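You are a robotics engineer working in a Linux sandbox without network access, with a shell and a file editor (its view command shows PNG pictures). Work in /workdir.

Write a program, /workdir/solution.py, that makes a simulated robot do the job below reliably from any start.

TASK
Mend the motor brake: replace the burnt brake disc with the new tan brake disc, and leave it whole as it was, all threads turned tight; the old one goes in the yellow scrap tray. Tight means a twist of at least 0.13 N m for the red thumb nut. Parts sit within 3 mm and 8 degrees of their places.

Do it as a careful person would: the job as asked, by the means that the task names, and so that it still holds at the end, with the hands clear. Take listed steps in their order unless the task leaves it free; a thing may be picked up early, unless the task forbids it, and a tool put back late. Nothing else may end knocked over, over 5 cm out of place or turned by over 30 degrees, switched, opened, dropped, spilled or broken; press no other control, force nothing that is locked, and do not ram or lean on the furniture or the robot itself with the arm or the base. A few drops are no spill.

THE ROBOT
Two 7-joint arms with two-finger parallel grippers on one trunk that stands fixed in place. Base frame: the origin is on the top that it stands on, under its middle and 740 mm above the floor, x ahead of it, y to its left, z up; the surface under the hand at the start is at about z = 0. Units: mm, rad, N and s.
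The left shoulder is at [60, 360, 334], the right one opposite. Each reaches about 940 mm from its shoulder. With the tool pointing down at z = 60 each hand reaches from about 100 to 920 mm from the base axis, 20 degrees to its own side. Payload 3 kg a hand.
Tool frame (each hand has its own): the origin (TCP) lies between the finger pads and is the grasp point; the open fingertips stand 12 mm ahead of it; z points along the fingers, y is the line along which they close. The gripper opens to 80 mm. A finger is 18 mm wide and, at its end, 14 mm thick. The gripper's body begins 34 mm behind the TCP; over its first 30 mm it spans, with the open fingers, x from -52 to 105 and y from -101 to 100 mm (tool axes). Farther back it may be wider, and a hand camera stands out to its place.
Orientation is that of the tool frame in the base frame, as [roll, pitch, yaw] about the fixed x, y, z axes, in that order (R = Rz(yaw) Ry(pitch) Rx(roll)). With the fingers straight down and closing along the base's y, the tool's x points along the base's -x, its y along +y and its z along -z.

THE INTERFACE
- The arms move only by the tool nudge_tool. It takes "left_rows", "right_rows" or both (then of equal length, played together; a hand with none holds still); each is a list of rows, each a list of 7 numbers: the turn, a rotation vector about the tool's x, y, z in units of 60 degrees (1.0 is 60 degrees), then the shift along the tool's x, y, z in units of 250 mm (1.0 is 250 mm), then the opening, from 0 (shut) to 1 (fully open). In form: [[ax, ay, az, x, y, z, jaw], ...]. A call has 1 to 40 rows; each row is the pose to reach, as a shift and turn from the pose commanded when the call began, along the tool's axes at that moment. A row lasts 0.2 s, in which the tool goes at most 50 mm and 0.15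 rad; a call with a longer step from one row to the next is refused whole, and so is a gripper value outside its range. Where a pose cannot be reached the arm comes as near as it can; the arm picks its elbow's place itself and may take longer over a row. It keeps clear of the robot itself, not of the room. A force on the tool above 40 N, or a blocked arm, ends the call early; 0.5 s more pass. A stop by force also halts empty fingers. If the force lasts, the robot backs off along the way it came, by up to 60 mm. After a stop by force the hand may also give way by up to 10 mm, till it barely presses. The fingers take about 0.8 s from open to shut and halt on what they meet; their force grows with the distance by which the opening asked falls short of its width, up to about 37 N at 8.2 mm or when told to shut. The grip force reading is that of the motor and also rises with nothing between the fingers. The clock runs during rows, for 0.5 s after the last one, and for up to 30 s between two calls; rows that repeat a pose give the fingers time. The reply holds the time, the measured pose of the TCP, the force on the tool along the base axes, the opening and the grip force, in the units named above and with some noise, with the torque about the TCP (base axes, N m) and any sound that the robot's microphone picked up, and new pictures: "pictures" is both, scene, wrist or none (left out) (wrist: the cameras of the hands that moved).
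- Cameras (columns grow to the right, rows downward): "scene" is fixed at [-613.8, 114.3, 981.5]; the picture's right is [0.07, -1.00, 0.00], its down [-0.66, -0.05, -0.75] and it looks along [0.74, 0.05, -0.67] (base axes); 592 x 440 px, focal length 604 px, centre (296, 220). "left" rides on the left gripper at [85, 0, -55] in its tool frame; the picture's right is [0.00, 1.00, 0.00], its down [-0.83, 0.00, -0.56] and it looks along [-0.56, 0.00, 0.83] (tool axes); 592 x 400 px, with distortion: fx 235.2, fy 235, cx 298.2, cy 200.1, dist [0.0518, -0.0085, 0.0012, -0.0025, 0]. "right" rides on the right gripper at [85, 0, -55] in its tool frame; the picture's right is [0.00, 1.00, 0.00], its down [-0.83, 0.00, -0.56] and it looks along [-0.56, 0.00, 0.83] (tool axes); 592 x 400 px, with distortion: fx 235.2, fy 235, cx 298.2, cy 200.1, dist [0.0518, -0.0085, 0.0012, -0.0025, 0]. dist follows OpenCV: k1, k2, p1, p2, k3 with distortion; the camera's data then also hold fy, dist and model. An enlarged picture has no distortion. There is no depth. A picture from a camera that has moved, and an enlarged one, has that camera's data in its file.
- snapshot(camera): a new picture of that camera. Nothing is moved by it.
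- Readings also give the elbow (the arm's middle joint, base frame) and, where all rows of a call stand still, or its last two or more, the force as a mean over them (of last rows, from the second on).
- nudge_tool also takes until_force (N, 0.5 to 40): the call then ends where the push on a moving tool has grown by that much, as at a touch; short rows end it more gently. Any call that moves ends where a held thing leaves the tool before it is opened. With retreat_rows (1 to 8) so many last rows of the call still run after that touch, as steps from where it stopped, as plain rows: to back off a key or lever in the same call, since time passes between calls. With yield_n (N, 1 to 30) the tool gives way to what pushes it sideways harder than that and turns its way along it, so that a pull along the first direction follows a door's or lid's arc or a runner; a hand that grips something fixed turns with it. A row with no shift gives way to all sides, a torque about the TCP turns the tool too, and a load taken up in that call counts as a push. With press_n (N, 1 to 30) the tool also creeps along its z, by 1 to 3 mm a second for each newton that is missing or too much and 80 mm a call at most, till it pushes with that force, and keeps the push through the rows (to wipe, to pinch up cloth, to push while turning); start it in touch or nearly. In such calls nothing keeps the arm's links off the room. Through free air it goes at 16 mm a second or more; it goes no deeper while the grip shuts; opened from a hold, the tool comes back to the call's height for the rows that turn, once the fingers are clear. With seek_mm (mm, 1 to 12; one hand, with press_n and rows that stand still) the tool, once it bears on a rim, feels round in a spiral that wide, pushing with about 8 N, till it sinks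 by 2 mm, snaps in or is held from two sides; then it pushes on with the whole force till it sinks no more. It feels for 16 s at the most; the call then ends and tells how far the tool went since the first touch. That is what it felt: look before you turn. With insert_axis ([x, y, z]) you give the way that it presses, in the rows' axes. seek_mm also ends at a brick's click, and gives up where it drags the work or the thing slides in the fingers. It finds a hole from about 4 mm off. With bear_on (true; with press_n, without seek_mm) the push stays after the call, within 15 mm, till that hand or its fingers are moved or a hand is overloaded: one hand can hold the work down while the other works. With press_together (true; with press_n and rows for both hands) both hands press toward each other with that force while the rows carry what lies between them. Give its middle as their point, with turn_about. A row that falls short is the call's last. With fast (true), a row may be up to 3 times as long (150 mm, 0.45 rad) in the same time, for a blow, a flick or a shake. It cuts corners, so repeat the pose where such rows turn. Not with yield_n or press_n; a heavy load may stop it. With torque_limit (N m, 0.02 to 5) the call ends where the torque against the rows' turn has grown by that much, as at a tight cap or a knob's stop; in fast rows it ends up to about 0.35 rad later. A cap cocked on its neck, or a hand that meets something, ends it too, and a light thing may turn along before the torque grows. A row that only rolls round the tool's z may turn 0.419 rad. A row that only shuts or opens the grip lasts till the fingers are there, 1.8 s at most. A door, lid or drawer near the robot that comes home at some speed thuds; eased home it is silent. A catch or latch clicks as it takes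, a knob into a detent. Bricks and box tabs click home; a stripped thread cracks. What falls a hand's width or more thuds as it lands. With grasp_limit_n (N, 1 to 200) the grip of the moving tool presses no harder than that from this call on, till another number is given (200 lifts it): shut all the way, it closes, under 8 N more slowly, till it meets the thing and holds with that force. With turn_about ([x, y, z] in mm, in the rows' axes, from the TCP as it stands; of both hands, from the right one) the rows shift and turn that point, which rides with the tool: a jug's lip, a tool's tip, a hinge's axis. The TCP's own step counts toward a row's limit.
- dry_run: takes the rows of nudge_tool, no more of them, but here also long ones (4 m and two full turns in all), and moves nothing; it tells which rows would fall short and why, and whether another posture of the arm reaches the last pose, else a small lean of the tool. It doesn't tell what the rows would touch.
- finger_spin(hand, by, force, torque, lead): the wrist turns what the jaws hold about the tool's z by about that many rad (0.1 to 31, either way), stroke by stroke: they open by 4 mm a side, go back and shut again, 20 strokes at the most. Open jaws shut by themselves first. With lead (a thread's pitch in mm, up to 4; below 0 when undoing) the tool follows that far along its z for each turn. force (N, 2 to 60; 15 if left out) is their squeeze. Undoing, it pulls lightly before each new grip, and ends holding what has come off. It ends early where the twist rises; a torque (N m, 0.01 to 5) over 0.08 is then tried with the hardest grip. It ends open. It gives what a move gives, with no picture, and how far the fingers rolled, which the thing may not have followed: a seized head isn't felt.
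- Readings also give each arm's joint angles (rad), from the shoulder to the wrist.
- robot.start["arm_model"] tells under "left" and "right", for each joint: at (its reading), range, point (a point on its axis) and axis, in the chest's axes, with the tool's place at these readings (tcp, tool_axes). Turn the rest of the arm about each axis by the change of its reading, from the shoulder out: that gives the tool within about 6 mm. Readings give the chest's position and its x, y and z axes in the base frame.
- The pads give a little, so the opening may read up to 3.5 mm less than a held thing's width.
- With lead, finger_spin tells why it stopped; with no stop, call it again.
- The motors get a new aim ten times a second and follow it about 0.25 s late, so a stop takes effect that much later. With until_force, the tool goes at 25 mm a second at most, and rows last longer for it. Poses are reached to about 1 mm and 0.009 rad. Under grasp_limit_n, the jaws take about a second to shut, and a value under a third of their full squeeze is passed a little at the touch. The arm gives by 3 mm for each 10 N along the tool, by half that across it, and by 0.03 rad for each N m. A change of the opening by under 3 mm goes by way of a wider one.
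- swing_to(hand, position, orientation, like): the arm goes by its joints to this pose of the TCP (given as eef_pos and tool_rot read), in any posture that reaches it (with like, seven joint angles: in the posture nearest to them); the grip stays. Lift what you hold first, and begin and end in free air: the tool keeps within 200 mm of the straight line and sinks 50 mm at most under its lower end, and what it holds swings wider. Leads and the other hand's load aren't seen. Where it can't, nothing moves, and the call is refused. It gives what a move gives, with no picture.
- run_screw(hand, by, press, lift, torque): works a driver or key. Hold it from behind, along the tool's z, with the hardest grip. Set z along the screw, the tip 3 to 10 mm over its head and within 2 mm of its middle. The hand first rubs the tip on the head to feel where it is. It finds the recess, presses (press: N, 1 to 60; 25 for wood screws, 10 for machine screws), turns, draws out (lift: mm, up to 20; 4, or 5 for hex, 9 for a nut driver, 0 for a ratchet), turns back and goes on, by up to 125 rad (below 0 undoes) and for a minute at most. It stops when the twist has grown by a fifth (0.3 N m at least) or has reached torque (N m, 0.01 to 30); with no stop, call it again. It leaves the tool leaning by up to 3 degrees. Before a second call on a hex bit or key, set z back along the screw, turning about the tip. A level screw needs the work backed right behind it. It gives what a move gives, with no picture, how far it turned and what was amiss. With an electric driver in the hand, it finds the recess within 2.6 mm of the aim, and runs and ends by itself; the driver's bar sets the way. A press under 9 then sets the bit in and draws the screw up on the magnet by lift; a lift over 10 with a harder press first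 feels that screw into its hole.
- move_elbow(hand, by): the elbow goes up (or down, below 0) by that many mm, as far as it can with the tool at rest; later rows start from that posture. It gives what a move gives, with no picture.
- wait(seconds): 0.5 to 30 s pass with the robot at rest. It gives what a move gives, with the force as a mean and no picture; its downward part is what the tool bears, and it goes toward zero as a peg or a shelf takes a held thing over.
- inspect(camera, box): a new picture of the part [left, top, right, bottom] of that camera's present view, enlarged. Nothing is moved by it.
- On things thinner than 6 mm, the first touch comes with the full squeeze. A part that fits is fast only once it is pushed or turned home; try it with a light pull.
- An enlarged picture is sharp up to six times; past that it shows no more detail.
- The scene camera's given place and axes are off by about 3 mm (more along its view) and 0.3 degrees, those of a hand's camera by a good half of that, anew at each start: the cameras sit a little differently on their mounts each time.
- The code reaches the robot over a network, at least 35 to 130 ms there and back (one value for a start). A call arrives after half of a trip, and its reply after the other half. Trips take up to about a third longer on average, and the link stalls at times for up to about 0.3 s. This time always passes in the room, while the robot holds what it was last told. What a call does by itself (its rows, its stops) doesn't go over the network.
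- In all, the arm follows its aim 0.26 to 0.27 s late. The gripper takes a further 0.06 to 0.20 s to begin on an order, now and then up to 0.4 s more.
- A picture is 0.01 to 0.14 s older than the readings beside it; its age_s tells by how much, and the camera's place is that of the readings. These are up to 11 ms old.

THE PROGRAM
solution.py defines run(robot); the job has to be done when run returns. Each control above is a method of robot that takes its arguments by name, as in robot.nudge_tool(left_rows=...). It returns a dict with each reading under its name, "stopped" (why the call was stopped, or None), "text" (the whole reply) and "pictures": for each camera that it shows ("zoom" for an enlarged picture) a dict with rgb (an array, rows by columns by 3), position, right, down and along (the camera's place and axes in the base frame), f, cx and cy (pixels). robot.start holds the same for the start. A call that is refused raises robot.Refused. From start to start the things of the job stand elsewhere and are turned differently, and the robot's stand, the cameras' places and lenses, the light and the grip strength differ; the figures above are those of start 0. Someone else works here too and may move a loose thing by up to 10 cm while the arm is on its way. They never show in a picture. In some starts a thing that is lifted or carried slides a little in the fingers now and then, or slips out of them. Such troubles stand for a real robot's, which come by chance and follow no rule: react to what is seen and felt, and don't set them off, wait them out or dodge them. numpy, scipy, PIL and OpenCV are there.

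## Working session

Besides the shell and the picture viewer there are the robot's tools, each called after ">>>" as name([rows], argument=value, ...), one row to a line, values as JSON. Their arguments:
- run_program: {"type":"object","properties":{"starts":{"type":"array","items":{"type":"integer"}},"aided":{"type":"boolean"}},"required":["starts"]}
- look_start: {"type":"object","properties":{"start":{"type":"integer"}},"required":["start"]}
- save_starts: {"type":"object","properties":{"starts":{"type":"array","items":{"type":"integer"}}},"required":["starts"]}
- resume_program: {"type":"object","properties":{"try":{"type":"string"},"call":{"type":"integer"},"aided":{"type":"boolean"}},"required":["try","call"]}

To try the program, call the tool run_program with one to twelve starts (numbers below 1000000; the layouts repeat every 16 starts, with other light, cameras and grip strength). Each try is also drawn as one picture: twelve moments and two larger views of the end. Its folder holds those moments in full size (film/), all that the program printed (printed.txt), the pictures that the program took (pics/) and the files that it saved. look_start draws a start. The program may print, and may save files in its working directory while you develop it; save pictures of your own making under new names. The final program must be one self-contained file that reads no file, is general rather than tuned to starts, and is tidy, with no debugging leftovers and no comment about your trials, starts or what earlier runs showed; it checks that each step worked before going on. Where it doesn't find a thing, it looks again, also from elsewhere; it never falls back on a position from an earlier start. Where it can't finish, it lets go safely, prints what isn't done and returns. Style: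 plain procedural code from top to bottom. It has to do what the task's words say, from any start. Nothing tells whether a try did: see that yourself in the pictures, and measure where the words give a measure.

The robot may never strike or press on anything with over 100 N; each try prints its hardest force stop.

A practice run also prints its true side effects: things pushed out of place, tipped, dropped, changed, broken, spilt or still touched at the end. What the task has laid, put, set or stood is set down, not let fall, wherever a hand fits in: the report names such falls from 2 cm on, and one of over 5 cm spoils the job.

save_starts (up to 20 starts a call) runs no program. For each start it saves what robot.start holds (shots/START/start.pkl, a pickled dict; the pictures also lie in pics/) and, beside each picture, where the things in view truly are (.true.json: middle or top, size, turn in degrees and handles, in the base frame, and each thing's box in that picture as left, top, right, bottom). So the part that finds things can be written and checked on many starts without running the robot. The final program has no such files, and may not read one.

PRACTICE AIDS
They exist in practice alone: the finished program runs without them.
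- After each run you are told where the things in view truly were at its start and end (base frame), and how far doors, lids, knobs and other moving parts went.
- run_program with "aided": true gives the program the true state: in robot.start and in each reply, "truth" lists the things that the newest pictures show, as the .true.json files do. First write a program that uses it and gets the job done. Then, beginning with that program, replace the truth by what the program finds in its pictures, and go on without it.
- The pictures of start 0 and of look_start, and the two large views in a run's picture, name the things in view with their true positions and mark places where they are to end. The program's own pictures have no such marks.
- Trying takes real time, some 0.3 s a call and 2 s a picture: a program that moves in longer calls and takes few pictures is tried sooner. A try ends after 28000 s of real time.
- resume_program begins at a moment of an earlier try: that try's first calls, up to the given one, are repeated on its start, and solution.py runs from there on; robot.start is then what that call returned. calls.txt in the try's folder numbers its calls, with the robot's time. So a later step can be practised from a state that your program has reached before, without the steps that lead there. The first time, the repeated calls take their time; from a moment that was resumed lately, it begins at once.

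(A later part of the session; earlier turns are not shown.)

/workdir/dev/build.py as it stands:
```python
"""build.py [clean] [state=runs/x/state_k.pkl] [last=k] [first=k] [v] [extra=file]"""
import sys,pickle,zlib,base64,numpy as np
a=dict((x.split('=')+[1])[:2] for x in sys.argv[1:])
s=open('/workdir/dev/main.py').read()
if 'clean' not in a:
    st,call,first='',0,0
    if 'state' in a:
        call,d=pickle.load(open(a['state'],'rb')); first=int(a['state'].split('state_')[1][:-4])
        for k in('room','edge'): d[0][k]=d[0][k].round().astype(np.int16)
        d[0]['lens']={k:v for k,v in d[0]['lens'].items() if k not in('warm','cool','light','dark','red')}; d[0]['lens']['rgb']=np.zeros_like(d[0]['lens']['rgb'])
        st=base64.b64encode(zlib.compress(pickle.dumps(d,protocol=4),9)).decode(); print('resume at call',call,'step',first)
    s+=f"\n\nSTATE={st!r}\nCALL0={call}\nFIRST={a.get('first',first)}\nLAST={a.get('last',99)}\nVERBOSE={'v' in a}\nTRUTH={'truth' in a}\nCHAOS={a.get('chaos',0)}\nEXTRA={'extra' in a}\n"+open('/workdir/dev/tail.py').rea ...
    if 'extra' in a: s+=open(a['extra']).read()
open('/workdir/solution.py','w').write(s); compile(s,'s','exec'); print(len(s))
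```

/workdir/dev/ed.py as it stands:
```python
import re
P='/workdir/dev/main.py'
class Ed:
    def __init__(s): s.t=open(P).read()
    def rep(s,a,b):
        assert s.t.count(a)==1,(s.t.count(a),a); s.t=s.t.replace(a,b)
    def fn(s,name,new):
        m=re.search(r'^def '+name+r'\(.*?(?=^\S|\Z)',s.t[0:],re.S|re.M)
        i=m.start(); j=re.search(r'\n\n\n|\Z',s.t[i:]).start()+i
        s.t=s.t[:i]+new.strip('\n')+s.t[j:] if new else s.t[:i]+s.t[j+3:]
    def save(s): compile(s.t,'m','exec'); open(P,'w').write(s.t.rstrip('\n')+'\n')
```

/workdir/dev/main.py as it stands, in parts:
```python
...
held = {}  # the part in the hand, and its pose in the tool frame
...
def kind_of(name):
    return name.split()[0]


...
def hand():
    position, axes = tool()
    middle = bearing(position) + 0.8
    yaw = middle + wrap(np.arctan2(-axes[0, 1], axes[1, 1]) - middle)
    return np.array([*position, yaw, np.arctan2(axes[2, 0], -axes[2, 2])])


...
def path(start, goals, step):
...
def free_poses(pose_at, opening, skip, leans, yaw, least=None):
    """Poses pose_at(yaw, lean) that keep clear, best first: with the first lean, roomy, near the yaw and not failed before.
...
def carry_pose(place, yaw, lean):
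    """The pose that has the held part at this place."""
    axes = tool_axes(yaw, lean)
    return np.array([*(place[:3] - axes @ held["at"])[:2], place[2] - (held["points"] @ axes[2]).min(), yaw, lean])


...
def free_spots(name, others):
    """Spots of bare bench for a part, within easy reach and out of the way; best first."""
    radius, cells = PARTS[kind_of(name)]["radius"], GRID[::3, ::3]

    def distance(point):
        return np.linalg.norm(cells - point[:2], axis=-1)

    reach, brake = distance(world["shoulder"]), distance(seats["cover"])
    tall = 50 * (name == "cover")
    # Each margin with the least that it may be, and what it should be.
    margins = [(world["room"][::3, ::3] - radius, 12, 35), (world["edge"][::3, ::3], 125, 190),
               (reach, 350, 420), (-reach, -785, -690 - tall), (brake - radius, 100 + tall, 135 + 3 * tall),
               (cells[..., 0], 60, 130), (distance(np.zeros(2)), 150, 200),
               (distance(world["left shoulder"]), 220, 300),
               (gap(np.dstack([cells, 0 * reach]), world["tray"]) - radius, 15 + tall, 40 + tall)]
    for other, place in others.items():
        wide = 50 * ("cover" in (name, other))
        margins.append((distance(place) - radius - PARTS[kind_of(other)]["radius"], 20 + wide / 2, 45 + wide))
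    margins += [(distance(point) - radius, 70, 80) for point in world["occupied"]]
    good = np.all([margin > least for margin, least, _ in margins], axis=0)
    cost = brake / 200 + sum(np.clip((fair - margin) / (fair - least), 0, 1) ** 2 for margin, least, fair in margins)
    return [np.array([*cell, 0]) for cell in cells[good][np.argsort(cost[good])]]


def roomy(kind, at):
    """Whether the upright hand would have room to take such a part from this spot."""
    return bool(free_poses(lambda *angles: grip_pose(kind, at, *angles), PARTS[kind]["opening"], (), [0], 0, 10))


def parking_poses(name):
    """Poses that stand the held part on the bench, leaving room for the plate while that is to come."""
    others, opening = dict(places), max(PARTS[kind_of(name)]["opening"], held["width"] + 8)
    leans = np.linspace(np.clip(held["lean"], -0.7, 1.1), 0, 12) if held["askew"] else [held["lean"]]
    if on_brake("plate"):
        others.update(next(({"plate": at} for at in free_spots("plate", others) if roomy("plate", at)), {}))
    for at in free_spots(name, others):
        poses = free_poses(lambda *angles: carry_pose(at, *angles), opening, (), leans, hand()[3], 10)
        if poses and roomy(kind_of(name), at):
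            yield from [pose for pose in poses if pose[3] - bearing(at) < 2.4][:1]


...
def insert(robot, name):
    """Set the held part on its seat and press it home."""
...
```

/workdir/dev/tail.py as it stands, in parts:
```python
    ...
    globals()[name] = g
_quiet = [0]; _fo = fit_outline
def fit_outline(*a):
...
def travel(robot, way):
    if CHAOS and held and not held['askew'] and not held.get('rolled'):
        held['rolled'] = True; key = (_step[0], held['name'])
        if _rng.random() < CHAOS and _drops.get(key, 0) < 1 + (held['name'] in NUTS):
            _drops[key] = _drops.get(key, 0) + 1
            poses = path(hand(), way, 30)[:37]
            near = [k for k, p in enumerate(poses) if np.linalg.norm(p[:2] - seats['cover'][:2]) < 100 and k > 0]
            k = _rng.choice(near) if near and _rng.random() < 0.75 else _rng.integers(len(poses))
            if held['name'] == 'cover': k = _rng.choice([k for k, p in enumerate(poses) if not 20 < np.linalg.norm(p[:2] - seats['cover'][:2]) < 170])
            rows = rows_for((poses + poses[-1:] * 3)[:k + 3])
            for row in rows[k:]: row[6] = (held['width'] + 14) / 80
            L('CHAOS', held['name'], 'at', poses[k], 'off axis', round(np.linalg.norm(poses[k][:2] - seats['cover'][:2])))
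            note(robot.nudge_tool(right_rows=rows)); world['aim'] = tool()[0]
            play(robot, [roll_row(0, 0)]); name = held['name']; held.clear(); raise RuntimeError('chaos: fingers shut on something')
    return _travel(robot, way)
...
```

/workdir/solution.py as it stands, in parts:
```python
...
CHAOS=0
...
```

View /workdir/pics/m.png

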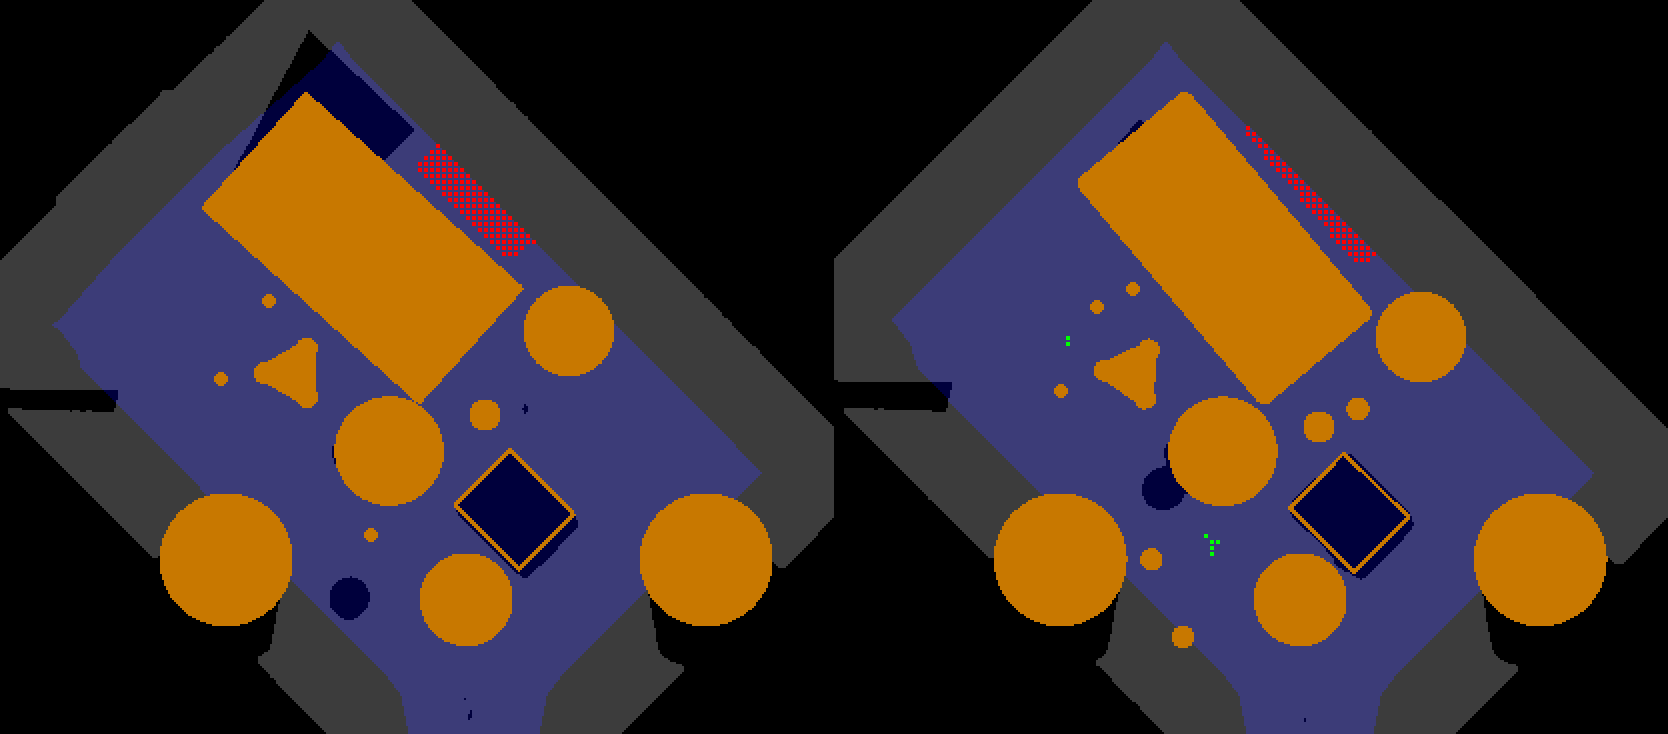

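```bash
cd /workdir; python3 - <<'E'
import sys; sys.path.insert(0,'dev')
from ed import Ed
e=Ed()
e.rep('''    # Each margin with the least that it may be, and what it should be.
''','''    # Each margin with what is tight for it, and what is ample.
''')
e.rep('''    good = np.all([margin > least for margin, least, _ in margins], axis=0)
    cost = brake / 200 + sum(np.clip((fair - margin) / (fair - least), 0, 1) ** 2 for margin, least, fair in margins)
''','''    pinch = np.array([(ample - margin) / (ample - tight) for margin, tight, ample in margins]).clip(0)
    good, cost = pinch.max(axis=0) < 1.45, brake / 200 + np.sum(pinch ** 2, axis=0) + 10 * (pinch.max(axis=0) > 1)
''')
e.rep('return [np.array([*cell, 0]) for cell in cells[good]','return [np.array([*cell, 0]) for cell in cells[good]')
e.rep('''    for at in free_spots(name, others):
        poses = free_poses(lambda *angles: carry_pose(at, *angles), opening, (), leans, hand()[3], 10)
        if poses and roomy(kind_of(name), at):
''','''    for at in free_spots(name, others):
        if roomy(kind_of(name), at):
            poses = free_poses(lambda *angles: carry_pose(at, *angles), opening, (), leans, hand()[3], 10)
''')
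e.save()
s=open('dev/tail.py').read()
s=s.replace("if CHAOS and held and not held['askew']","if CHAOS and held and kind_of(held['name']) in ONLY and not held['askew']"); open('dev/tail.py','w').write(s)
s=open('dev/build.py').read()
s=s.replace("\\nEXTRA=","\\nONLY={a.get('only','cover,wheel,nut,plate,disc,burnt')!r}\\nEXTRA="); open('dev/build.py','w').write(s)
E
sed -i "s/^_quiet = \[0\]; _fo = fit_outline/_quiet = [0]; _fo = fit_outline/" dev/tail.py; python3 dev/plan.py | grep "start12\|start35\|start33"; python3 dev/build.py chaos=0.25 only=nut
```

```text
033_start33 cover [ 412 -127] wheel [376  89] nut 1 [286 -10] nut 2 [331  26] nut 3 [421 152] plate [358 251] disc [484 206]
033_start35 cover [ 394 -181] wheel [259 -28] nut 1 [466 251] nut 2 [313 359] nut 3 [439 305] plate [340 251] disc [ 79 134]
032_start12 cover [ 403 -154] wheel [277 -28] nut 1 [448 296] nut 2 [ 97 143] nut 3 [331 368] plate [340 260] disc [223 269]
68673
```

>>> run_program(starts=[33,35,40,44,45,46,48,49,51,53,58,63], aided=true)

```text
start 33: the program ran to its end; ended at 234 s after 234 calls; force stops 0; side effects: wing nut was pushed out of place; picture: runs/034_start33/film.png
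truly, at the start (base frame, mm): tan brake disc middle [112.0, 230.0, 10.0], turned -65.0 degrees; brake cover middle [223.0, 117.0, 112.0], turned -135.0 degrees; brk scrap top [131.0, -74.0, 4.0], turned -135.0 degrees; leaflet middle [653.0, 84.0, 133.0], turned -142.0 degrees; wing nut middle [285.0, -87.0, 10.0], turned -147.0 degrees
truly, at the end (base frame, mm): tan brake disc middle [112.0, 230.0, 10.0], turned -65.0 degrees; pressure plate middle [231.0, 108.0, 94.0], turned -135.0 degrees; red thumb nut middle [257.0, 82.0, 98.0], turned -135.0 degrees; red thumb nut middle [235.0, 164.0, 98.0], turned -135.0 degrees; red thumb nut middle [175.0, 104.0, 98.0], turned -135.0 degrees; code wheel middle [223.0, 117.0, 117.0], turned -135.0 degrees; brake cover middle [366.0, -72.0, 40.0], turned -132.0 degrees; brk scrap top [131.0, -74.0, 4.0], turned -135.0 degrees; wing nut middle [240.0, -96.0, 10.0], turned 32.0 degrees; yellow scrap tray middle [131.0, -74.0, 15.0], turned -135.0 degrees; leaflet middle [653.0, 84.0, 133.0], turned -142.0 degrees
Not done: take off the cover

start 35: the program ran to its end; ended at 868 s after 964 calls; force stops 0; side effects: none; picture: runs/034_start35/film.png
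truly, at the start (base frame, mm): tan brake disc middle [167.0, 204.0, 10.0], turned 75.0 degrees; brake cover middle [223.0, 117.0, 112.0], turned -135.0 degrees; brk scrap top [131.0, -74.0, 4.0], turned -135.0 degrees; leaflet middle [523.0, 116.0, 133.0], turned -139.0 degrees
truly, at the end (base frame, mm): tan brake disc middle [167.0, 204.0, 10.0], turned 75.0 degrees; pressure plate middle [394.0, -180.0, 9.0], turned -126.0 degrees; red thumb nut middle [276.0, 251.0, 7.0], turned 134.0 degrees; red thumb nut middle [278.0, 314.0, 7.0], turned -75.0 degrees; red thumb nut middle [89.0, 134.0, 7.0], turned 49.0 degrees; code wheel middle [260.0, -29.0, 9.0], turned -112.0 degrees; brake cover middle [421.0, 287.0, 40.0], turned -136.0 degrees; burnt brake disc middle [282.0, 444.0, 10.0], turned -175.0 degrees; brk scrap top [131.0, -74.0, 4.0], turned -135.0 degrees; leaflet middle [523.0, 116.0, 133.0], turned -139.0 degrees
Not done: put the burnt disc in the tray

start 40: the program ran to its end; ended at 1368 s after 856 calls; force stops 0; side effects: none; picture: runs/034_start40/film.png
truly, at the start (base frame, mm): tan brake disc middle [165.0, 152.0, 10.0], turned -172.0 degrees; brake cover middle [293.0, 187.0, 112.0], turned -135.0 degrees; brk scrap top [202.0, -4.0, 4.0], turned -135.0 degrees; leaflet middle [694.0, 205.0, 133.0], turned -137.0 degrees; wing nut middle [356.0, -16.0, 10.0], turned -147.0 degrees
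truly, at the end (base frame, mm): brake cover middle [293.0, 187.0, 112.0], turned -135.0 degrees; burnt brake disc middle [205.0, -3.0, 13.0], turned -124.0 degrees; brk scrap top [202.0, -4.0, 4.0], turned -135.0 degrees; yellow scrap tray middle [202.0, -4.0, 15.0], turned -135.0 degrees; wing nut middle [356.0, -16.0, 10.0], turned -147.0 degrees; leaflet middle [694.0, 205.0, 133.0], turned -137.0 degrees

start 44: the program ran to its end; ended at 344 s after 253 calls; force stops 5, the hardest at 40 N; side effects: none; picture: runs/034_start44/film.png
truly, at the start (base frame, mm): tan brake disc middle [4.0, 173.0, 10.0], turned 74.0 degrees; brake cover middle [223.0, 117.0, 112.0], turned -135.0 degrees; brk scrap top [131.0, -74.0, 4.0], turned -135.0 degrees; leaflet middle [524.0, 154.0, 133.0], turned -133.0 degrees
truly, at the end (base frame, mm): tan brake disc middle [4.0, 173.0, 10.0], turned 74.0 degrees; pressure plate middle [231.0, 108.0, 95.0], turned -135.0 degrees; red thumb nut middle [306.0, 126.0, 12.0], turned -64.0 degrees; red thumb nut middle [235.0, 164.0, 98.0], turned -135.0 degrees; red thumb nut middle [175.0, 104.0, 98.0], turned -135.0 degrees; code wheel middle [286.0, -20.0, 9.0], turned -105.0 degrees; brake cover middle [402.0, -157.0, 40.0], turned -145.0 degrees; burnt brake disc middle [223.0, 117.0, 88.0], turned -135.0 degrees; brk scrap top [131.0, -74.0, 4.0], turned -135.0 degrees; leaflet middle [524.0, 154.0, 133.0], turned -133.0 degrees; wing nut middle [285.0, -87.0, 10.0], turned -147.0 degrees; yellow scrap tray middle [131.0, -74.0, 15.0], turned -135.0 degrees
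Not done: take off nut 1

start 45: the program ran to its end; ended at 884 s after 593 calls; force stops 3, the hardest at 40 N; side effects: none; picture: runs/034_start45/film.png
truly, at the start (base frame, mm): tan brake disc middle [96.0, 211.0, 10.0], turned -176.0 degrees; brake cover middle [293.0, 187.0, 112.0], turned -135.0 degrees; brk scrap top [193.0, 32.0, 4.0], turned -155.0 degrees; leaflet middle [695.0, 112.0, 133.0], turned -122.0 degrees; wing nut middle [356.0, -16.0, 10.0], turned -147.0 degrees
truly, at the end (base frame, mm): tan brake disc middle [293.0, 187.0, 88.0], turned 135.0 degrees; pressure plate middle [303.0, 179.0, 95.0], turned -135.0 degrees; red thumb nut middle [334.0, 121.0, 7.0], turned -127.0 degrees; red thumb nut middle [366.0, 306.0, 7.0], turned -99.0 degrees; red thumb nut middle [404.0, 52.0, 7.0], turned -150.0 degrees; code wheel middle [430.0, 253.0, 9.0], turned -103.0 degrees; brake cover middle [431.0, -99.0, 40.0], turned -137.0 degrees; burnt brake disc middle [192.0, 31.0, 14.0], turned -110.0 degrees; brk scrap top [193.0, 32.0, 4.0], turned -155.0 degrees; yellow scrap tray middle [193.0, 32.0, 15.0], turned -155.0 degrees; leaflet middle [695.0, 112.0, 133.0], turned -122.0 degrees
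Not done: refit nut 1

start 46: the program ran to its end; ended at 1348 s after 817 calls; force stops 0; side effects: none; picture: runs/034_start46/film.png
truly, at the start (base frame, mm): tan brake disc middle [19.0, 165.0, 10.0], turned 80.0 degrees; brake cover middle [223.0, 117.0, 112.0], turned -135.0 degrees; brk scrap top [131.0, -74.0, 4.0], turned -135.0 degrees; leaflet middle [526.0, 49.0, 133.0], turned -120.0 degrees; wing nut middle [285.0, -87.0, 10.0], turned -147.0 degrees
truly, at the end (base frame, mm): brake cover middle [223.0, 117.0, 112.0], turned -135.0 degrees; burnt brake disc middle [133.0, -73.0, 14.0], turned -90.0 degrees; brk scrap top [131.0, -74.0, 4.0], turned -135.0 degrees; wing nut middle [285.0, -87.0, 10.0], turned -147.0 degrees; yellow scrap tray middle [131.0, -74.0, 15.0], turned -135.0 degrees; leaflet middle [526.0, 49.0, 133.0], turned -120.0 degrees

start 48: the program ran to its end; ended at 544 s after 387 calls; force stops 0; side effects: brk nut is still touched; picture: runs/034_start48/film.png
truly, at the start (base frame, mm): tan brake disc middle [360.0, 115.0, 10.0], turned -164.0 degrees; brake cover middle [293.0, 187.0, 112.0], turned -135.0 degrees; brk scrap top [202.0, -4.0, 4.0], turned -135.0 degrees; leaflet middle [612.0, 23.0, 133.0], turned -130.0 degrees; wing nut middle [356.0, -16.0, 10.0], turned -147.0 degrees
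truly, at the end (base frame, mm): tan brake disc middle [360.0, 115.0, 10.0], turned -164.0 degrees; pressure plate middle [302.0, 179.0, 95.0], turned -135.0 degrees; red thumb nut middle [321.0, 44.0, 7.0], turned -172.0 degrees; red thumb nut middle [287.0, 180.0, 162.0], turned -54.0 degrees; code wheel middle [404.0, 26.0, 9.0], turned 177.0 degrees; brake cover middle [531.0, 229.0, 40.0], turned -135.0 degrees; burnt brake disc middle [293.0, 187.0, 88.0], turned -135.0 degrees; brk scrap top [197.0, -6.0, 4.0], turned -134.0 degrees; yellow scrap tray middle [197.0, -6.0, 15.0], turned -134.0 degrees; wing nut middle [356.0, -16.0, 10.0], turned -147.0 degrees; leaflet middle [612.0, 23.0, 133.0], turned -130.0 degrees
Not done: take off nut 2
CRASH

start 49: the program ran to its end; ended at 1171 s after 685 calls; force stops 1, the hardest at 40 N; side effects: none; picture: runs/034_start49/film.png
truly, at the start (base frame, mm): tan brake disc middle [112.0, 230.0, 10.0], turned -65.0 degrees; brake cover middle [223.0, 117.0, 112.0], turned -135.0 degrees; leaflet middle [653.0, 84.0, 133.0], turned -142.0 degrees
truly, at the end (base frame, mm): brake cover middle [223.0, 117.0, 112.0], turned -135.0 degrees; burnt brake disc middle [135.0, -74.0, 14.0], turned -90.0 degrees; brk scrap top [131.0, -74.0, 4.0], turned -135.0 degrees; wing nut middle [285.0, -87.0, 10.0], turned -147.0 degrees; yellow scrap tray middle [131.0, -74.0, 15.0], turned -135.0 degrees

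start 51: the program ran to its end; ended at 1182 s after 1622 calls; force stops 0; side effects: none; picture: runs/034_start51/film.png
truly, at the start (base frame, mm): tan brake disc middle [167.0, 204.0, 10.0], turned 75.0 degrees; brake cover middle [223.0, 117.0, 112.0], turned -135.0 degrees; brk scrap top [131.0, -74.0, 4.0], turned -135.0 degrees; leaflet middle [523.0, 116.0, 133.0], turned -139.0 degrees
truly, at the end (base frame, mm): tan brake disc middle [286.0, 387.0, 10.0], turned 49.0 degrees; pressure plate middle [395.0, -179.0, 9.0], turned -126.0 degrees; red thumb nut middle [278.0, 242.0, 7.0], turned -153.0 degrees; red thumb nut middle [277.0, 305.0, 7.0], turned -77.0 degrees; red thumb nut middle [97.0, 144.0, 7.0], turned 106.0 degrees; code wheel middle [259.0, -27.0, 9.0], turned -112.0 degrees; brake cover middle [421.0, 286.0, 40.0], turned -135.0 degrees; burnt brake disc middle [132.0, -76.0, 14.0], turned -89.0 degrees; brk scrap top [131.0, -74.0, 4.0], turned -135.0 degrees; leaflet middle [523.0, 116.0, 133.0], turned -139.0 degrees
Not done: fit the new disc

start 53: the program ran to its end; ended at 1212 s after 788 calls; force stops 1, the hardest at 40 N; side effects: none; picture: runs/034_start53/film.png
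truly, at the start (base frame, mm): tan brake disc middle [341.0, -14.0, 10.0], turned 106.0 degrees; brake cover middle [225.0, 90.0, 112.0], turned -90.0 degrees; brk scrap top [120.0, -109.0, 4.0], turned 92.0 degrees; leaflet middle [516.0, 367.0, 133.0], turned -78.0 degrees
truly, at the end (base frame, mm): tan brake disc middle [225.0, 90.0, 88.0], turned 90.0 degrees; pressure plate middle [237.0, 91.0, 95.0], turned -90.0 degrees; red thumb nut middle [274.0, 90.0, 98.0], turned 42.0 degrees; red thumb nut middle [-128.0, 485.0, 10.0], turned -64.0 degrees; red thumb nut middle [439.0, -100.0, 7.0], turned -18.0 degrees; code wheel middle [366.0, 107.0, 9.0], turned 62.0 degrees; brake cover middle [529.0, 44.0, 40.0], turned -89.0 degrees; burnt brake disc middle [120.0, -110.0, 14.0], turned -56.0 degrees; brk scrap top [120.0, -109.0, 4.0], turned 92.0 degrees
Not done: refit nut 2

start 58: the program ran to its end; ended at 1154 s after 753 calls; force stops 0; side effects: none; picture: runs/034_start58/film.png
truly, at the start (base frame, mm): tan brake disc middle [74.0, 201.0, 10.0], turned 17.0 degrees; brake cover middle [223.0, 117.0, 112.0], turned -135.0 degrees; brk scrap top [131.0, -74.0, 4.0], turned -135.0 degrees; leaflet middle [560.0, -37.0, 133.0], turned -138.0 degrees; wing nut middle [285.0, -87.0, 10.0], turned -147.0 degrees
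truly, at the end (base frame, mm): tan brake disc middle [74.0, 201.0, 10.0], turned 17.0 degrees; pressure plate middle [231.0, 108.0, 95.0], turned -136.0 degrees; red thumb nut middle [303.0, 0.0, 7.0], turned -95.0 degrees; red thumb nut middle [357.0, 151.0, 7.0], turned -46.0 degrees; red thumb nut middle [361.0, -35.0, 10.0], turned -156.0 degrees; code wheel middle [368.0, 53.0, 9.0], turned -58.0 degrees; brake cover middle [521.0, 196.0, 40.0], turned -136.0 degrees; burnt brake disc middle [223.0, 117.0, 88.0], turned -135.0 degrees; brk scrap top [131.0, -74.0, 4.0], turned -135.0 degrees; leaflet middle [560.0, -37.0, 133.0], turned -138.0 degrees; wing nut middle [285.0, -87.0, 10.0], turned -147.0 degrees; yellow scrap tray middle [131.0, -74.0, 15.0], turned -135.0 degrees
Not done: take off nut 3

start 63: the program ran to its end; ended at 1295 s after 737 calls; force stops 0; side effects: none; picture: runs/034_start63/film.png
truly, at the start (base frame, mm): tan brake disc middle [167.0, 199.0, 10.0], turned -157.0 degrees; brake cover middle [223.0, 117.0, 112.0], turned -135.0 degrees; brk scrap top [131.0, -74.0, 4.0], turned -135.0 degrees; leaflet middle [621.0, 229.0, 133.0], turned -145.0 degrees
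truly, at the end (base frame, mm): brake cover middle [223.0, 117.0, 112.0], turned -135.0 degrees; burnt brake disc middle [130.0, -75.0, 14.0], turned -89.0 degrees; brk scrap top [131.0, -74.0, 4.0], turned -135.0 degrees; yellow scrap tray middle [131.0, -74.0, 15.0], turned -135.0 degrees; leaflet middle [621.0, 229.0, 133.0], turned -145.0 degrees
```

```bash
cd /workdir; cat > dev/sum.sh <<'E'
#!/bin/bash
# sum.sh RUN width n [starts...]
r=$1; w=${2:-150}; n=${3:-8}; shift 3; ds=""; for s in "$@"; do ds="$ds /workdir/runs/${r}_start$s"; done; [ -z "$ds" ] && ds=$(ls -d /workdir/runs/${r}_start*)
for d in $ds; do echo "## ${d##*start}: $(grep ===== $d/log.txt | tail -2 | cut -c1-70 | tr '\n' ' ')"; grep -E "CHAOS|EXAM|SLIP|LANDED|!!|Traceback|Error|blocked|passed its limit" $d/log.txt | grep -v "EXAM burnt.*-> ((" | sed -E 's/\.0([],)])/\1/g; s/, \(\[[0-9]+, [0-9]+, 98\], -?[0-9]+, 0\)//g; s/\. / /g; s/[()]//g' | cut -c1-$w | awk '{k=$0; sub(/^ *[0-9]+ [0-9.]+ /,"",k); if(k!=p) print; p=k}' | head -$n; done
E
dev/sum.sh 034 170 14 33 35 44 45 48 51
```

```text
## 33:  15 14.1 ===== 2 take off the cover real 29 wall 294  234 234.3 ===== end real 301 wall 256 
 28 34.7 SLIP cover from [222.2 117.6 143.7 1.41 0 ] at [340 -36.2 212.6 1.27 -0.01]
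 30 34.7 LANDED cover [[368, -73, 40], -132, 176]
 30 34.7 !! take off the cover: the cover slipped out of the fingers
 50 56.0 EXAM cover [222 118 115.] 66 3 -> None true [] 1s
 79 83.5 EXAM cover [378 -96 40.] 25 3 -> None true [[366, -72, 40], 180] 1s
 79 83.5 !! take off the cover: the cover is nowhere to be seen
 101 105.4 EXAM cover [222 118 115.] 66 3 -> None true [] 1s
 130 133.1 EXAM cover [378 -95 40.] 25 3 -> None true [[366, -72, 40], 180] 1s
 130 133.1 !! take off the cover: the cover is nowhere to be seen
 152 155.1 EXAM cover [222 118 115.] 66 3 -> None true [] 1s
 180 181.7 EXAM cover [377 -97 40.] 25 3 -> None true [[366, -72, 40], 180] 1s
 180 181.7 !! take off the cover: the cover is nowhere to be seen
 202 203.2 EXAM cover [222 118 115.] 66 3 -> None true [] 1s
 230 229.9 EXAM cover [378 -95 40.] 25 3 -> None true [[366, -72, 40], 180] 1s
## 35:  238 481.8 ===== 10 put the burnt disc in the tray real 677 wall 250  964 867.5 ===== end real 1502 wall 221 
 245 494.1 SLIP burnt disc from [223.5 117.4 100.9 1.06 0.25] at [200.6 70.2 162.8 1.26 0.24]
 247 494.1 LANDED burnt disc [[223, 117, 88], -135, 0]
 247 494.1 !! put the burnt disc in the tray: the burnt disc slipped out of the fingers
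 286 542.6 SLIP burnt disc from [221.4 115.4 98.5 0.8 0 ] at [232.9 124.7 162.4 1.06 0 ]
 288 542.6 LANDED burnt disc [[223, 117, 88], -135, 0]
 288 542.6 !! put the burnt disc in the tray: the burnt disc slipped out of the fingers
 323 589.8 !! put the burnt disc in the tray: row 1 steps farther than a row can; nothing moved
 439 678.2 EXAM burnt [304 376 10.] 25 3 -> None true [] 3s
 577 735.7 EXAM burnt [222 116 100.] 66 3 -> None true [] 3s
 705 769.0 !! put the burnt disc in the tray: the burnt disc is nowhere to be seen
 832 819.9 EXAM burnt [222 116 100.] 66 3 -> None true [] 3s
 960 854.1 !! put the burnt disc in the tray: the burnt disc is nowhere to be seen
 962 866.0 !! Not done: put the burnt disc in the tray
## 44:  72 91.4 ===== 5 take off nut 1 real 127 wall 266  253 343.6 ===== end real 459 wall 258 
 109 189.1 CHAOS nut 1 at [299.95 128.11 138.7 2.31 0 ] off axis 77
 111 195.4 SLIP nut 1 from [311.9 141.3 139.2 2.05 0.01] at [312.1 141 139.2 2.06 0.01]
 113 195.4 LANDED nut 1 [[306, 126, 12], -64, 129]
 113 195.4 !! take off nut 1: the nut 1 slipped out of the fingers
 128 209.7 EXAM nut [306 128 7.] 25 3 -> None true [[306, 126, 12], 129] 3s
 145 227.7 EXAM nut [223 118 98.] 66 3 -> None true [[306, 126, 12], 129, [235, 164, 98], 0, [175, 104, 98], 0] 3s
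 172 253.5 EXAM nut [306 125 7.] 25 3 -> [306.6, 127 , 11.8], 131 true [[306, 126, 12], 129] 3s
 178 265.3 !! take off nut 1: the hand met something over the nut 1
 180 266.4 > 8 {} stopped in row 3 the force on the tool passed its limit at 4 [307, 126.8, 64.2] F [0.9, -0.3, -0.2] T -0.03 [-64] w 42.1
 183 268.8 > 5 {} stopped in row 2 the force on the tool passed its limit at 4 [307.1, 126, 68.4] F [-0.5, -1.2, -2.6] T 0.0 [-64] w 79.8
 184 270.7 !! take off nut 1: the hand met something on its way
 186 271.4 > 7 {} stopped in row 2 the force on the tool passed its limit at 4 [308.7, 125.9, 76.9] F [0.2, 0.4, 0.2] T -0.02 [-64] w 79.8
 190 273.5 > 5 {} stopped in row 2 the force on the tool passed its limit at 4 [308.8, 125.1, 79.1] F [0.1, 0, -0.2] T 0.0 [] w 79.8
 191 275.3 !! take off nut 1: the hand met something on its way
## 45:  444 694.7 ===== 13 refit nut 1 real 886 wall 192  593 884.2 ===== end real 1078 wall 171 
 268 497.1 !! fit the new disc: the hand met something over the disc
 302 537.4 EXAM disc [ 95 210 10.] 25 3 -> [ 95.3, 210.5, 9.6], 0 true [[96, 211, 10], 0] 5s
 337 555.4 !! fit the new disc: the hand met something over the disc
 368 591.8 EXAM disc [ 95 211 10.] 25 3 -> [ 95.2, 210.6, 9.7], 0 true [[96, 211, 10], 0] 3s
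 451 703.9 CHAOS nut 1 at [331.3 126.99 136.58 2.54 0 ] off axis 71
 453 707.6 SLIP nut 1 from [330.8 155.4 142.7 2.54 -0 ] at [330.7 155.2 142.5 2.54 -0 ]
 455 707.6 LANDED nut 1 [[334, 121, 7], -127, 0, [366, 306, 7], -99, 0, [404, 52, 7], -150, 0]
 455 707.6 !! refit nut 1: the nut 1 slipped out of the fingers
 475 728.8 EXAM nut [332 120 7.] 25 3 -> [332.6, 120.6, 7 ], 4 true [[334, 121, 7], 0] 5s
 499 759.3 EXAM nut [332 121 7.] 25 3 -> [332.6, 120.6, 6.8], 4 true [[334, 121, 7], 0] 4s
 506 771.3 !! refit nut 1: the hand met something over the nut 1
 525 790.9 EXAM nut [332 121 7.] 25 3 -> [332.9, 120.4, 6.9], 2 true [[334, 121, 7], 0] 4s
 532 803.7 > 1 {} stopped in row 1 the force on the tool passed its limit at 4 [333.2, 118.7, 80] F [0.7, 0.1, 1.4] T 0.03 [-127] w 26.8
 533 805.7 !! refit nut 1: the hand met something on its way
## 48:  119 199.7 ===== 6 take off nut 2 real 272 wall 265  withdraw(robot); L('===== end', f'real {time.time() - t0:.0f} wall {_ 
 157 297.7 CHAOS nut 2 at [306.1 233.3 154.8 2.15 0 ] off axis 49
 159 300.5 SLIP nut 2 from [259.5 194.8 151.4 2.4 0 ] at [259.3 195 151.5 2.4 0 ]
 161 300.5 LANDED nut 2 [[321, 44, 7], -172, 0, [303, 235, 107], -71, 34]
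 161 300.5 !! take off nut 2: the nut 2 slipped out of the fingers
 180 320.0 EXAM nut [293 186 98.] 66 3 -> [302.2, 234.2, 106.7], 31 true [[303, 235, 107], 34, [246, 175, 98], 0] 4s
 196 344.3 !! take off nut 2: row 1 steps farther than a row can; nothing moved
 210 353.7 SLIP nut 2 from [436.8 87.6 114.7 2.97 0.53] at [435.5 87.5 81.1 2.96 0.53]
 212 353.7 LANDED nut 2 [[321, 44, 7], -172, 0, [285, 67, 7], 67, 180]
 212 353.7 !! take off nut 2: the nut 2 slipped out of the fingers
 237 374.9 EXAM nut [306 234 108.] 25 3 -> None true [] 4s
 255 394.8 EXAM nut [293 186 98.] 66 3 -> None true [[246, 175, 98], 0] 4s
 285 426.0 EXAM nut [284 65 7.] 25 3 -> [284.5, 66.4, 6.8], 179 true [[321, 44, 7], 0, [285, 67, 7], 180] 4s
 293 443.7 !! take off nut 2: the hand met something over the nut 2
 312 464.2 EXAM nut [284 66 21.] 25 3 -> [284.3, 66.2, 6.9], 179 true [[321, 44, 7], 0, [285, 67, 7], 180] 5s
## 51:  358 610.4 ===== 11 fit the new disc real 773 wall 213 1622 1181.8 ===== end real 2153 wall 213 
 106 186.3 CHAOS nut 1 at [260.55 103.63 153.5 2.82 -0 ] off axis 40
 108 191.4 SLIP nut 1 from [262.1 118.4 153.5 2.56 0.01] at [262.2 118.3 153.4 2.57 0 ]
 110 191.4 LANDED nut 1 [[260, 100, 98], -56, 0]
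 110 191.4 !! take off nut 1: the nut 1 slipped out of the fingers
 130 212.8 EXAM nut [223 116 98.] 66 3 -> [260.3, 99.8, 98.3], 3 true [[260, 100, 98], 0, [235, 164, 98], 0, [175, 104, 98], 0] 3s
 135 224.8 !! take off nut 1: the hand met something over the nut 1
 156 246.8 EXAM nut [260 99 98.] 25 3 -> [260.1, 100.1, 98.4], 2 true [[260, 100, 98], 0] 3s
 208 301.5 EXAM nut [277 242 7.] 25 3 -> [278.1, 241.1, 7.2], 2 true [[278, 242, 7], 0] 4s
 420 654.1 EXAM disc [170 204 10.] 25 3 -> None true [] 3s
 437 672.6 EXAM disc [223 116 100.] 66 3 -> None true [] 5s
 475 718.4 EXAM disc [206 294 10.] 25 3 -> [205.8, 294.7, 9.9], 0 true [[205, 295, 10], 0] 5s
 742 828.0 !! fit the new disc: the disc cannot be taken upright
1066 955.6 SLIP disc from [286.5 386.6 57.5 1.79 -0.06] at [286.1 386.7 52  1.79 -0.06]
1068 955.6 LANDED disc [[291, 390, 10], 44, 0]
```

```bash
cd /workdir; f(){ sed -E 's/\.0([],)])/\1/g; s/\. / /g; s/[()]//g; s/ +/ /g' | cut -c1-${1:-170} | awk '{k=$0; sub(/^ *[0-9]+ [0-9.]+ /,"",k); k=substr(k,1,7); if(k!=p || k!="dry row") print; p=k}'; }; sed -n '/ 172 253.5 EXAM/,/ 184 270.7/p' runs/034_start44/log.txt | f; echo; sed -n '/ 475 728.8 EXAM/,/ 533 805.7/p' runs/034_start45/log.txt | f; echo;  sed -n '/===== 11/,/ 742 828.0/p' runs/034_start51/log.txt | f 150 | head -50
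```

```text
 172 253.5 EXAM nut [306 125 7.] 25 3 -> [306.6, 127 , 11.8], 131 true [[306, 126, 12], 129] 3s
 177 262.1 approach [307.7 , 126.61, 17.67, -0.3 , 0.2 ], 'q', [0.7, 0.5, 0.4, 2.2, 0 , 0.6, 1.3], ''
 178 262.1 > 16 {'until_force': 4} stopped in row 13 touch was asked; the commanded pose now li [307.9, 126.9, 37.7] F [0.6, 0, 0.9] T -0.02 [-64] w 32.4
 178 265.3 !! take off nut 1: the hand met something over the nut 1
 180 266.4 > 8 {} stopped in row 3 the force on the tool passed its limit at 4 [307, 126.8, 64.2] F [0.9, -0.3, -0.2] T -0.03 [-64] w 42.1
 183 268.8 > 5 {} stopped in row 2 the force on the tool passed its limit at 4 [307.1, 126, 68.4] F [-0.5, -1.2, -2.6] T 0.0 [-64] w 79.8
 184 270.7 !! take off nut 1: the hand met something on its way

 475 728.8 EXAM nut [332 120 7.] 25 3 -> [332.6, 120.6, 7 ], 4 true [[334, 121, 7], 0] 5s
 481 739.8 elbow [293.1, -309.4, 555.7] -> [179.4, -221, 600.5] tcp [ 0.2 -0.3 0.4]
 482 742.9 approach [333.84, 118.7 , 17.3 , 2.19, -0.48], 'q', [ 0.7, 0.5, 0.3, 2.2, 0.9, 0.4, -2 ], ''
 487 748.6 approach [330.98, 177.58, 170.56, 1.59, 0.4 ], 'q', [ 1.4, 0.6, -0.2, 1.7, -0 , 1.3, -0.4], ''
 492 752.9 approach [370.17, 95.64, 173.97, 2.55, -0.2 ], 'q', [ 0.9, 0.2, -0 , 2.2, 0.3, 0.7, -1.8], ''
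 498 759.3 approach [293.27, 97.28, 173.97, 0.55, -0.2 ], 'q', [ 1.5, 0.1, -0.3, 2.5, -0.2, 0.4, 0.7], ''
 499 759.3 EXAM nut [332 121 7.] 25 3 -> [332.6, 120.6, 6.8], 4 true [[334, 121, 7], 0] 4s
 505 770.3 approach [333.8 , 118.67, 17.3 , 2.19, -0.48], 'q', [ 0.6, 0.5, 0.4, 2.3, 0.8, 0.4, -2 ], ''
 506 770.3 > 16 {'until_force': 4} stopped in row 2 touch was asked; the commanded pose now lie [333.5, 118.6, 79.3] F [-0.7, 0.4, 1.2] T -0.05 [-127] w 26.6
 506 771.3 !! refit nut 1: the hand met something over the nut 1
 513 780.2 approach [330.94, 177.55, 170.56, 1.59, 0.4 ], 'q', [ 1 , 0.6, 0.2, 1.7, -0.3, 1.3, -0.3], ''
 518 784.6 approach [370.14, 95.61, 173.97, 2.55, -0.2 ], 'q', [ 0.4, 0.3, 0.5, 2.2, 0.1, 0.7, -1.7], ''
 524 790.9 approach [293.23, 97.25, 173.97, 0.55, -0.2 ], 'q', [ 0.9, 0.1, 0.2, 2.5, -0.3, 0.4, 0.8], ''
 525 790.9 EXAM nut [332 121 7.] 25 3 -> [332.9, 120.4, 6.9], 2 true [[334, 121, 7], 0] 4s
 531 802.0 elbow [286.9, -291.5, 554.2] -> [202.5, -221.6, 593.6] tcp [-0.2 0.1 0.4]
 532 803.7 > 1 {} stopped in row 1 the force on the tool passed its limit at 4 [333.2, 118.7, 80] F [0.7, 0.1, 1.4] T 0.03 [-127] w 26.8
 533 805.7 !! refit nut 1: the hand met something on its way

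 358 610.4 ===== 11 fit the new disc real 773 wall 213
 360 614.5 dry row 11, 12, 13, 14, 15 row 11: the arm would meet the other arm; short by 14.0 mm and 0.07
 394 627.0 approach [169.75, 205.04, 22.42, 1.81, 0.18], 'q', [ 1.7, 0.6, -0.3, 2 , 0.2, 0.8, -0.5], ''
 396 628.5 dry row 11, 12, 13, 14, 15, 16, 17, 18, 19, 20, 21 row 11: the arm would meet the other arm; s
 404 637.0 approach [213.27, 240.53, 182.05, 0.7 , 0.4 ], 'q', [ 1.4, 0.6, -0.2, 1.6, 0.3, 1.3, 0.4], ''
 406 637.0 dry row 3, 4, 5, 6, 7, 8, 9, 10, 11, 12, 13, 14, 15, 16, 17, 18, 19, 20, 21, 22, 23 row 3: the
 413 647.2 approach [220.69, 204.15, 183.89, 3.14, -0.2 ], 'q', [ 1.3, 0.3, -0 , 2 , 0.3, 0.9, -2.1], ''
 419 654.1 approach [137.53, 165.07, 183.89, 0.88, -0.2 ], 'q', [ 1.8, 0.1, -0.3, 2.4, -0.1, 0.4, 0.7], ''
 420 654.1 EXAM disc [170 204 10.] 25 3 -> None true [] 3s
 425 661.9 approach [214.89, 172.17, 292.78, 1.72, 0.4 ], 'q', [ 1.7, 0.3, -0.4, 1.8, -0.1, 1.5, -0.4], ''
 430 666.4 approach [280.97, 93.17, 291.03, 2.76, -0.2 ], 'q', [ 1.5, -0.1, -0.4, 2.3, 0.2, 1 , -1.8], ''
 436 672.6 approach [177.8 , 73.43, 291.03, 0.76, -0.2 ], 'q', [ 1.3, -0.3, 0.1, 2.6, -0.1, 0.7, 0.7], ''
 437 672.6 EXAM disc [223 116 100.] 66 3 -> None true [] 5s
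 441 680.5 approach [327.24, -91.95, 426.61, 0.8 , 0.6 ], 'q', [ 1.1, -0.2, -0.3, 2 , -0 , 1.9, 0 ], ''
 444 683.2 approach [409.9 , 105.19, 406.61, 0.7 , 0.6 ], 'q', [ 1.1, 0.6, -0.3, 1 , 0.2, 2.1, 0.1], ''
 447 685.4 approach [264.17, 116.44, 426.61, 1.2 , 0.6 ], 'q', [ 1.3, 0.3, -0.2, 1.4, 0 , 2.1, -0.1], ''
 450 687.5 approach [193.56, 173.15, 406.61, 1.35, 0.6 ], 'q', [ 1.4, 0.4, -0.1, 1.3, 0 , 2.1, -0.1], ''
 453 689.6 dry row 3, 4, 5, 6, 7, 8, 9, 10, 11 row 3: the arm would meet the other arm; short by 18.0 mm 
 457 698.7 approach [247.67, 333.39, 182.05, 0.76, 0.4 ], 'q', [ 0.8, 1.4, 1.4, 0.8, -1 , 1.8, 0.8], ''
 459 698.7 dry row 2, 3, 4, 5, 6, 7, 8, 9, 10, 11, 12, 13, 14, 15, 16, 17, 18, 19, 20 row 2: the arm woul
 462 700.8 elbow [335.8, -197, 396.4] -> [261.8, -175.7, 514.2] tcp [ 0.1 0.7 -0.7]
 464 704.0 elbow [246.7, -259.1, 583.2] -> [148.9, -222.3, 617.9] tcp [-0.2 0.6 0.2]
 469 713.4 approach [255.07, 279.99, 183.89, 2.85, -0.2 ], 'q', [ 0.8, 0.6, 0.5, 1.7, -0.1, 0.9, -1.6], ''
 474 718.4 approach [196.28, 244.85, 183.89, 1.37, -0.2 ], 'q', [ 1.2, 0.3, 0.2, 2.1, -0.1, 0.5, 0.1], ''
 475 718.4 EXAM disc [206 294 10.] 25 3 -> [205.8, 294.7, 9.9], 0 true [[205, 295, 10], 0] 5s
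 475 718.4 square_turn -12.4650135
 478 724.5 dry row 7, 8, 9, 10, 11, 12 row 7: the arm would meet the other arm; short by 4.0 mm and 0.035
 572 745.1 approach [206.25, 294.2 , 21.99, 2.31, -0.12], 'q', [ 1 , 0.7, 0.4, 1.8, -0.2, 0.6, -0.9], ''
 573 745.1 fit_outline [205.59 294.54 0 ] [ 0 0 -12.51] 1.0
 573 745.1 square_turn -12.308737
 575 750.3 grasp 'disc', [ 1.88, 0 , 21.93], -0.12, 25.1, 39.5, [-0.1, 0, 0.1]
 577 757.4 approach [286.16, 385.28, 22 , 1.79, -0.12], 'q', [ 1.1, 1.1, 0.3, 1.2, -0.2, 0.8, -0.4], 'HELD', 'disc', [0.3, 1.2, 0 ], 0, 25.1
 579 759.2 > 15 {'until_force': 3} stopped in row 8 touch was asked; the commanded pose now lie [286.2, 385.2, 22.1] F [0.1, -0.1, -0.7] T 0.0 [] w 25
 579 761.3 lower True_, 0.0997751487378764
 583 764.7 dry row 2, 3 row 2: the arm would meet the other arm; short by 10.0 mm and 0.035 rad; another 
 652 780.4 approach [286.19, 385.59, 21.52, 1.8 , -0.06], 'q', [ 0.8, 1.3, 0.9, 1.1, -1 , 1.1, -0.2], ''
 653 780.4 fit_outline [286.24 386.13 0 ] [ 0 0 -41.51] 1.0
 653 780.4 square_turn -41.65489
 655 785.5 grasp 'disc', [ 1.34, -0 , 21.56], -0.06, 25.3, 39.3, [-0.5, 0.6, 0.9]
 657 790.3 approach [285.99, 386.03, 21.6 , 1.79, -0.06], 'q', [ 0.8, 1.3, 0.9, 1 , -0.9, 1.1, -0.2], 'HELD', 'disc', [ 0.3, 0.4, -0.4], 0, 25.3
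 659 792.1 > 15 {'until_force': 3} stopped in row 8 touch was asked; the commanded pose now lie [285.5, 386.5, 21.7] F [0.1, 0.2, -0.7] T 0.01 [] w 25
 659 794.4 lower True_, 0.09963974089862049
 663 797.2 dry row 2, 3 row 2: the arm would meet the other arm; short by 14.0 mm and 0.035 rad; another 
 733 811.2 elbow [247.3, -92.4, 368.8] -> [245.3, -91.3, 375.5] tcp [-0.1 0.2 -0.1]
 733 812.1 approach [285.62, 386.13, 21.52, 1.8 , -0.06], 'q', [ 0.8, 1.3, 1 , 1.1, -1 , 1.2, -0.2], ''
 734 812.1 fit_outline [285.69 385.66 0 ] [ 0 0 -41.6] 1.0
 734 812.1 square_turn -41.774616
 736 817.2 grasp 'disc', [ 0.51, 0 , 21.11], -0.06, 25.3, 39.2, [0, 0.7, -0.4]
 738 822.3 approach [286.17, 385.24, 21.1 , 1.79, -0.06], 'q', [ 0.8, 1.3, 0.9, 1.1, -1 , 1.1, -0.2], 'HELD', 'disc', [ 0.4, 0.9, -4.5], 0, 25.1
 740 824.1 > 15 {'until_force': 3} stopped in row 5 touch was asked; the commanded pose now lie [286.5, 385.3, 26.3] F [-0.6, -0.3, -0.1] T 0.0 [] w 2
```

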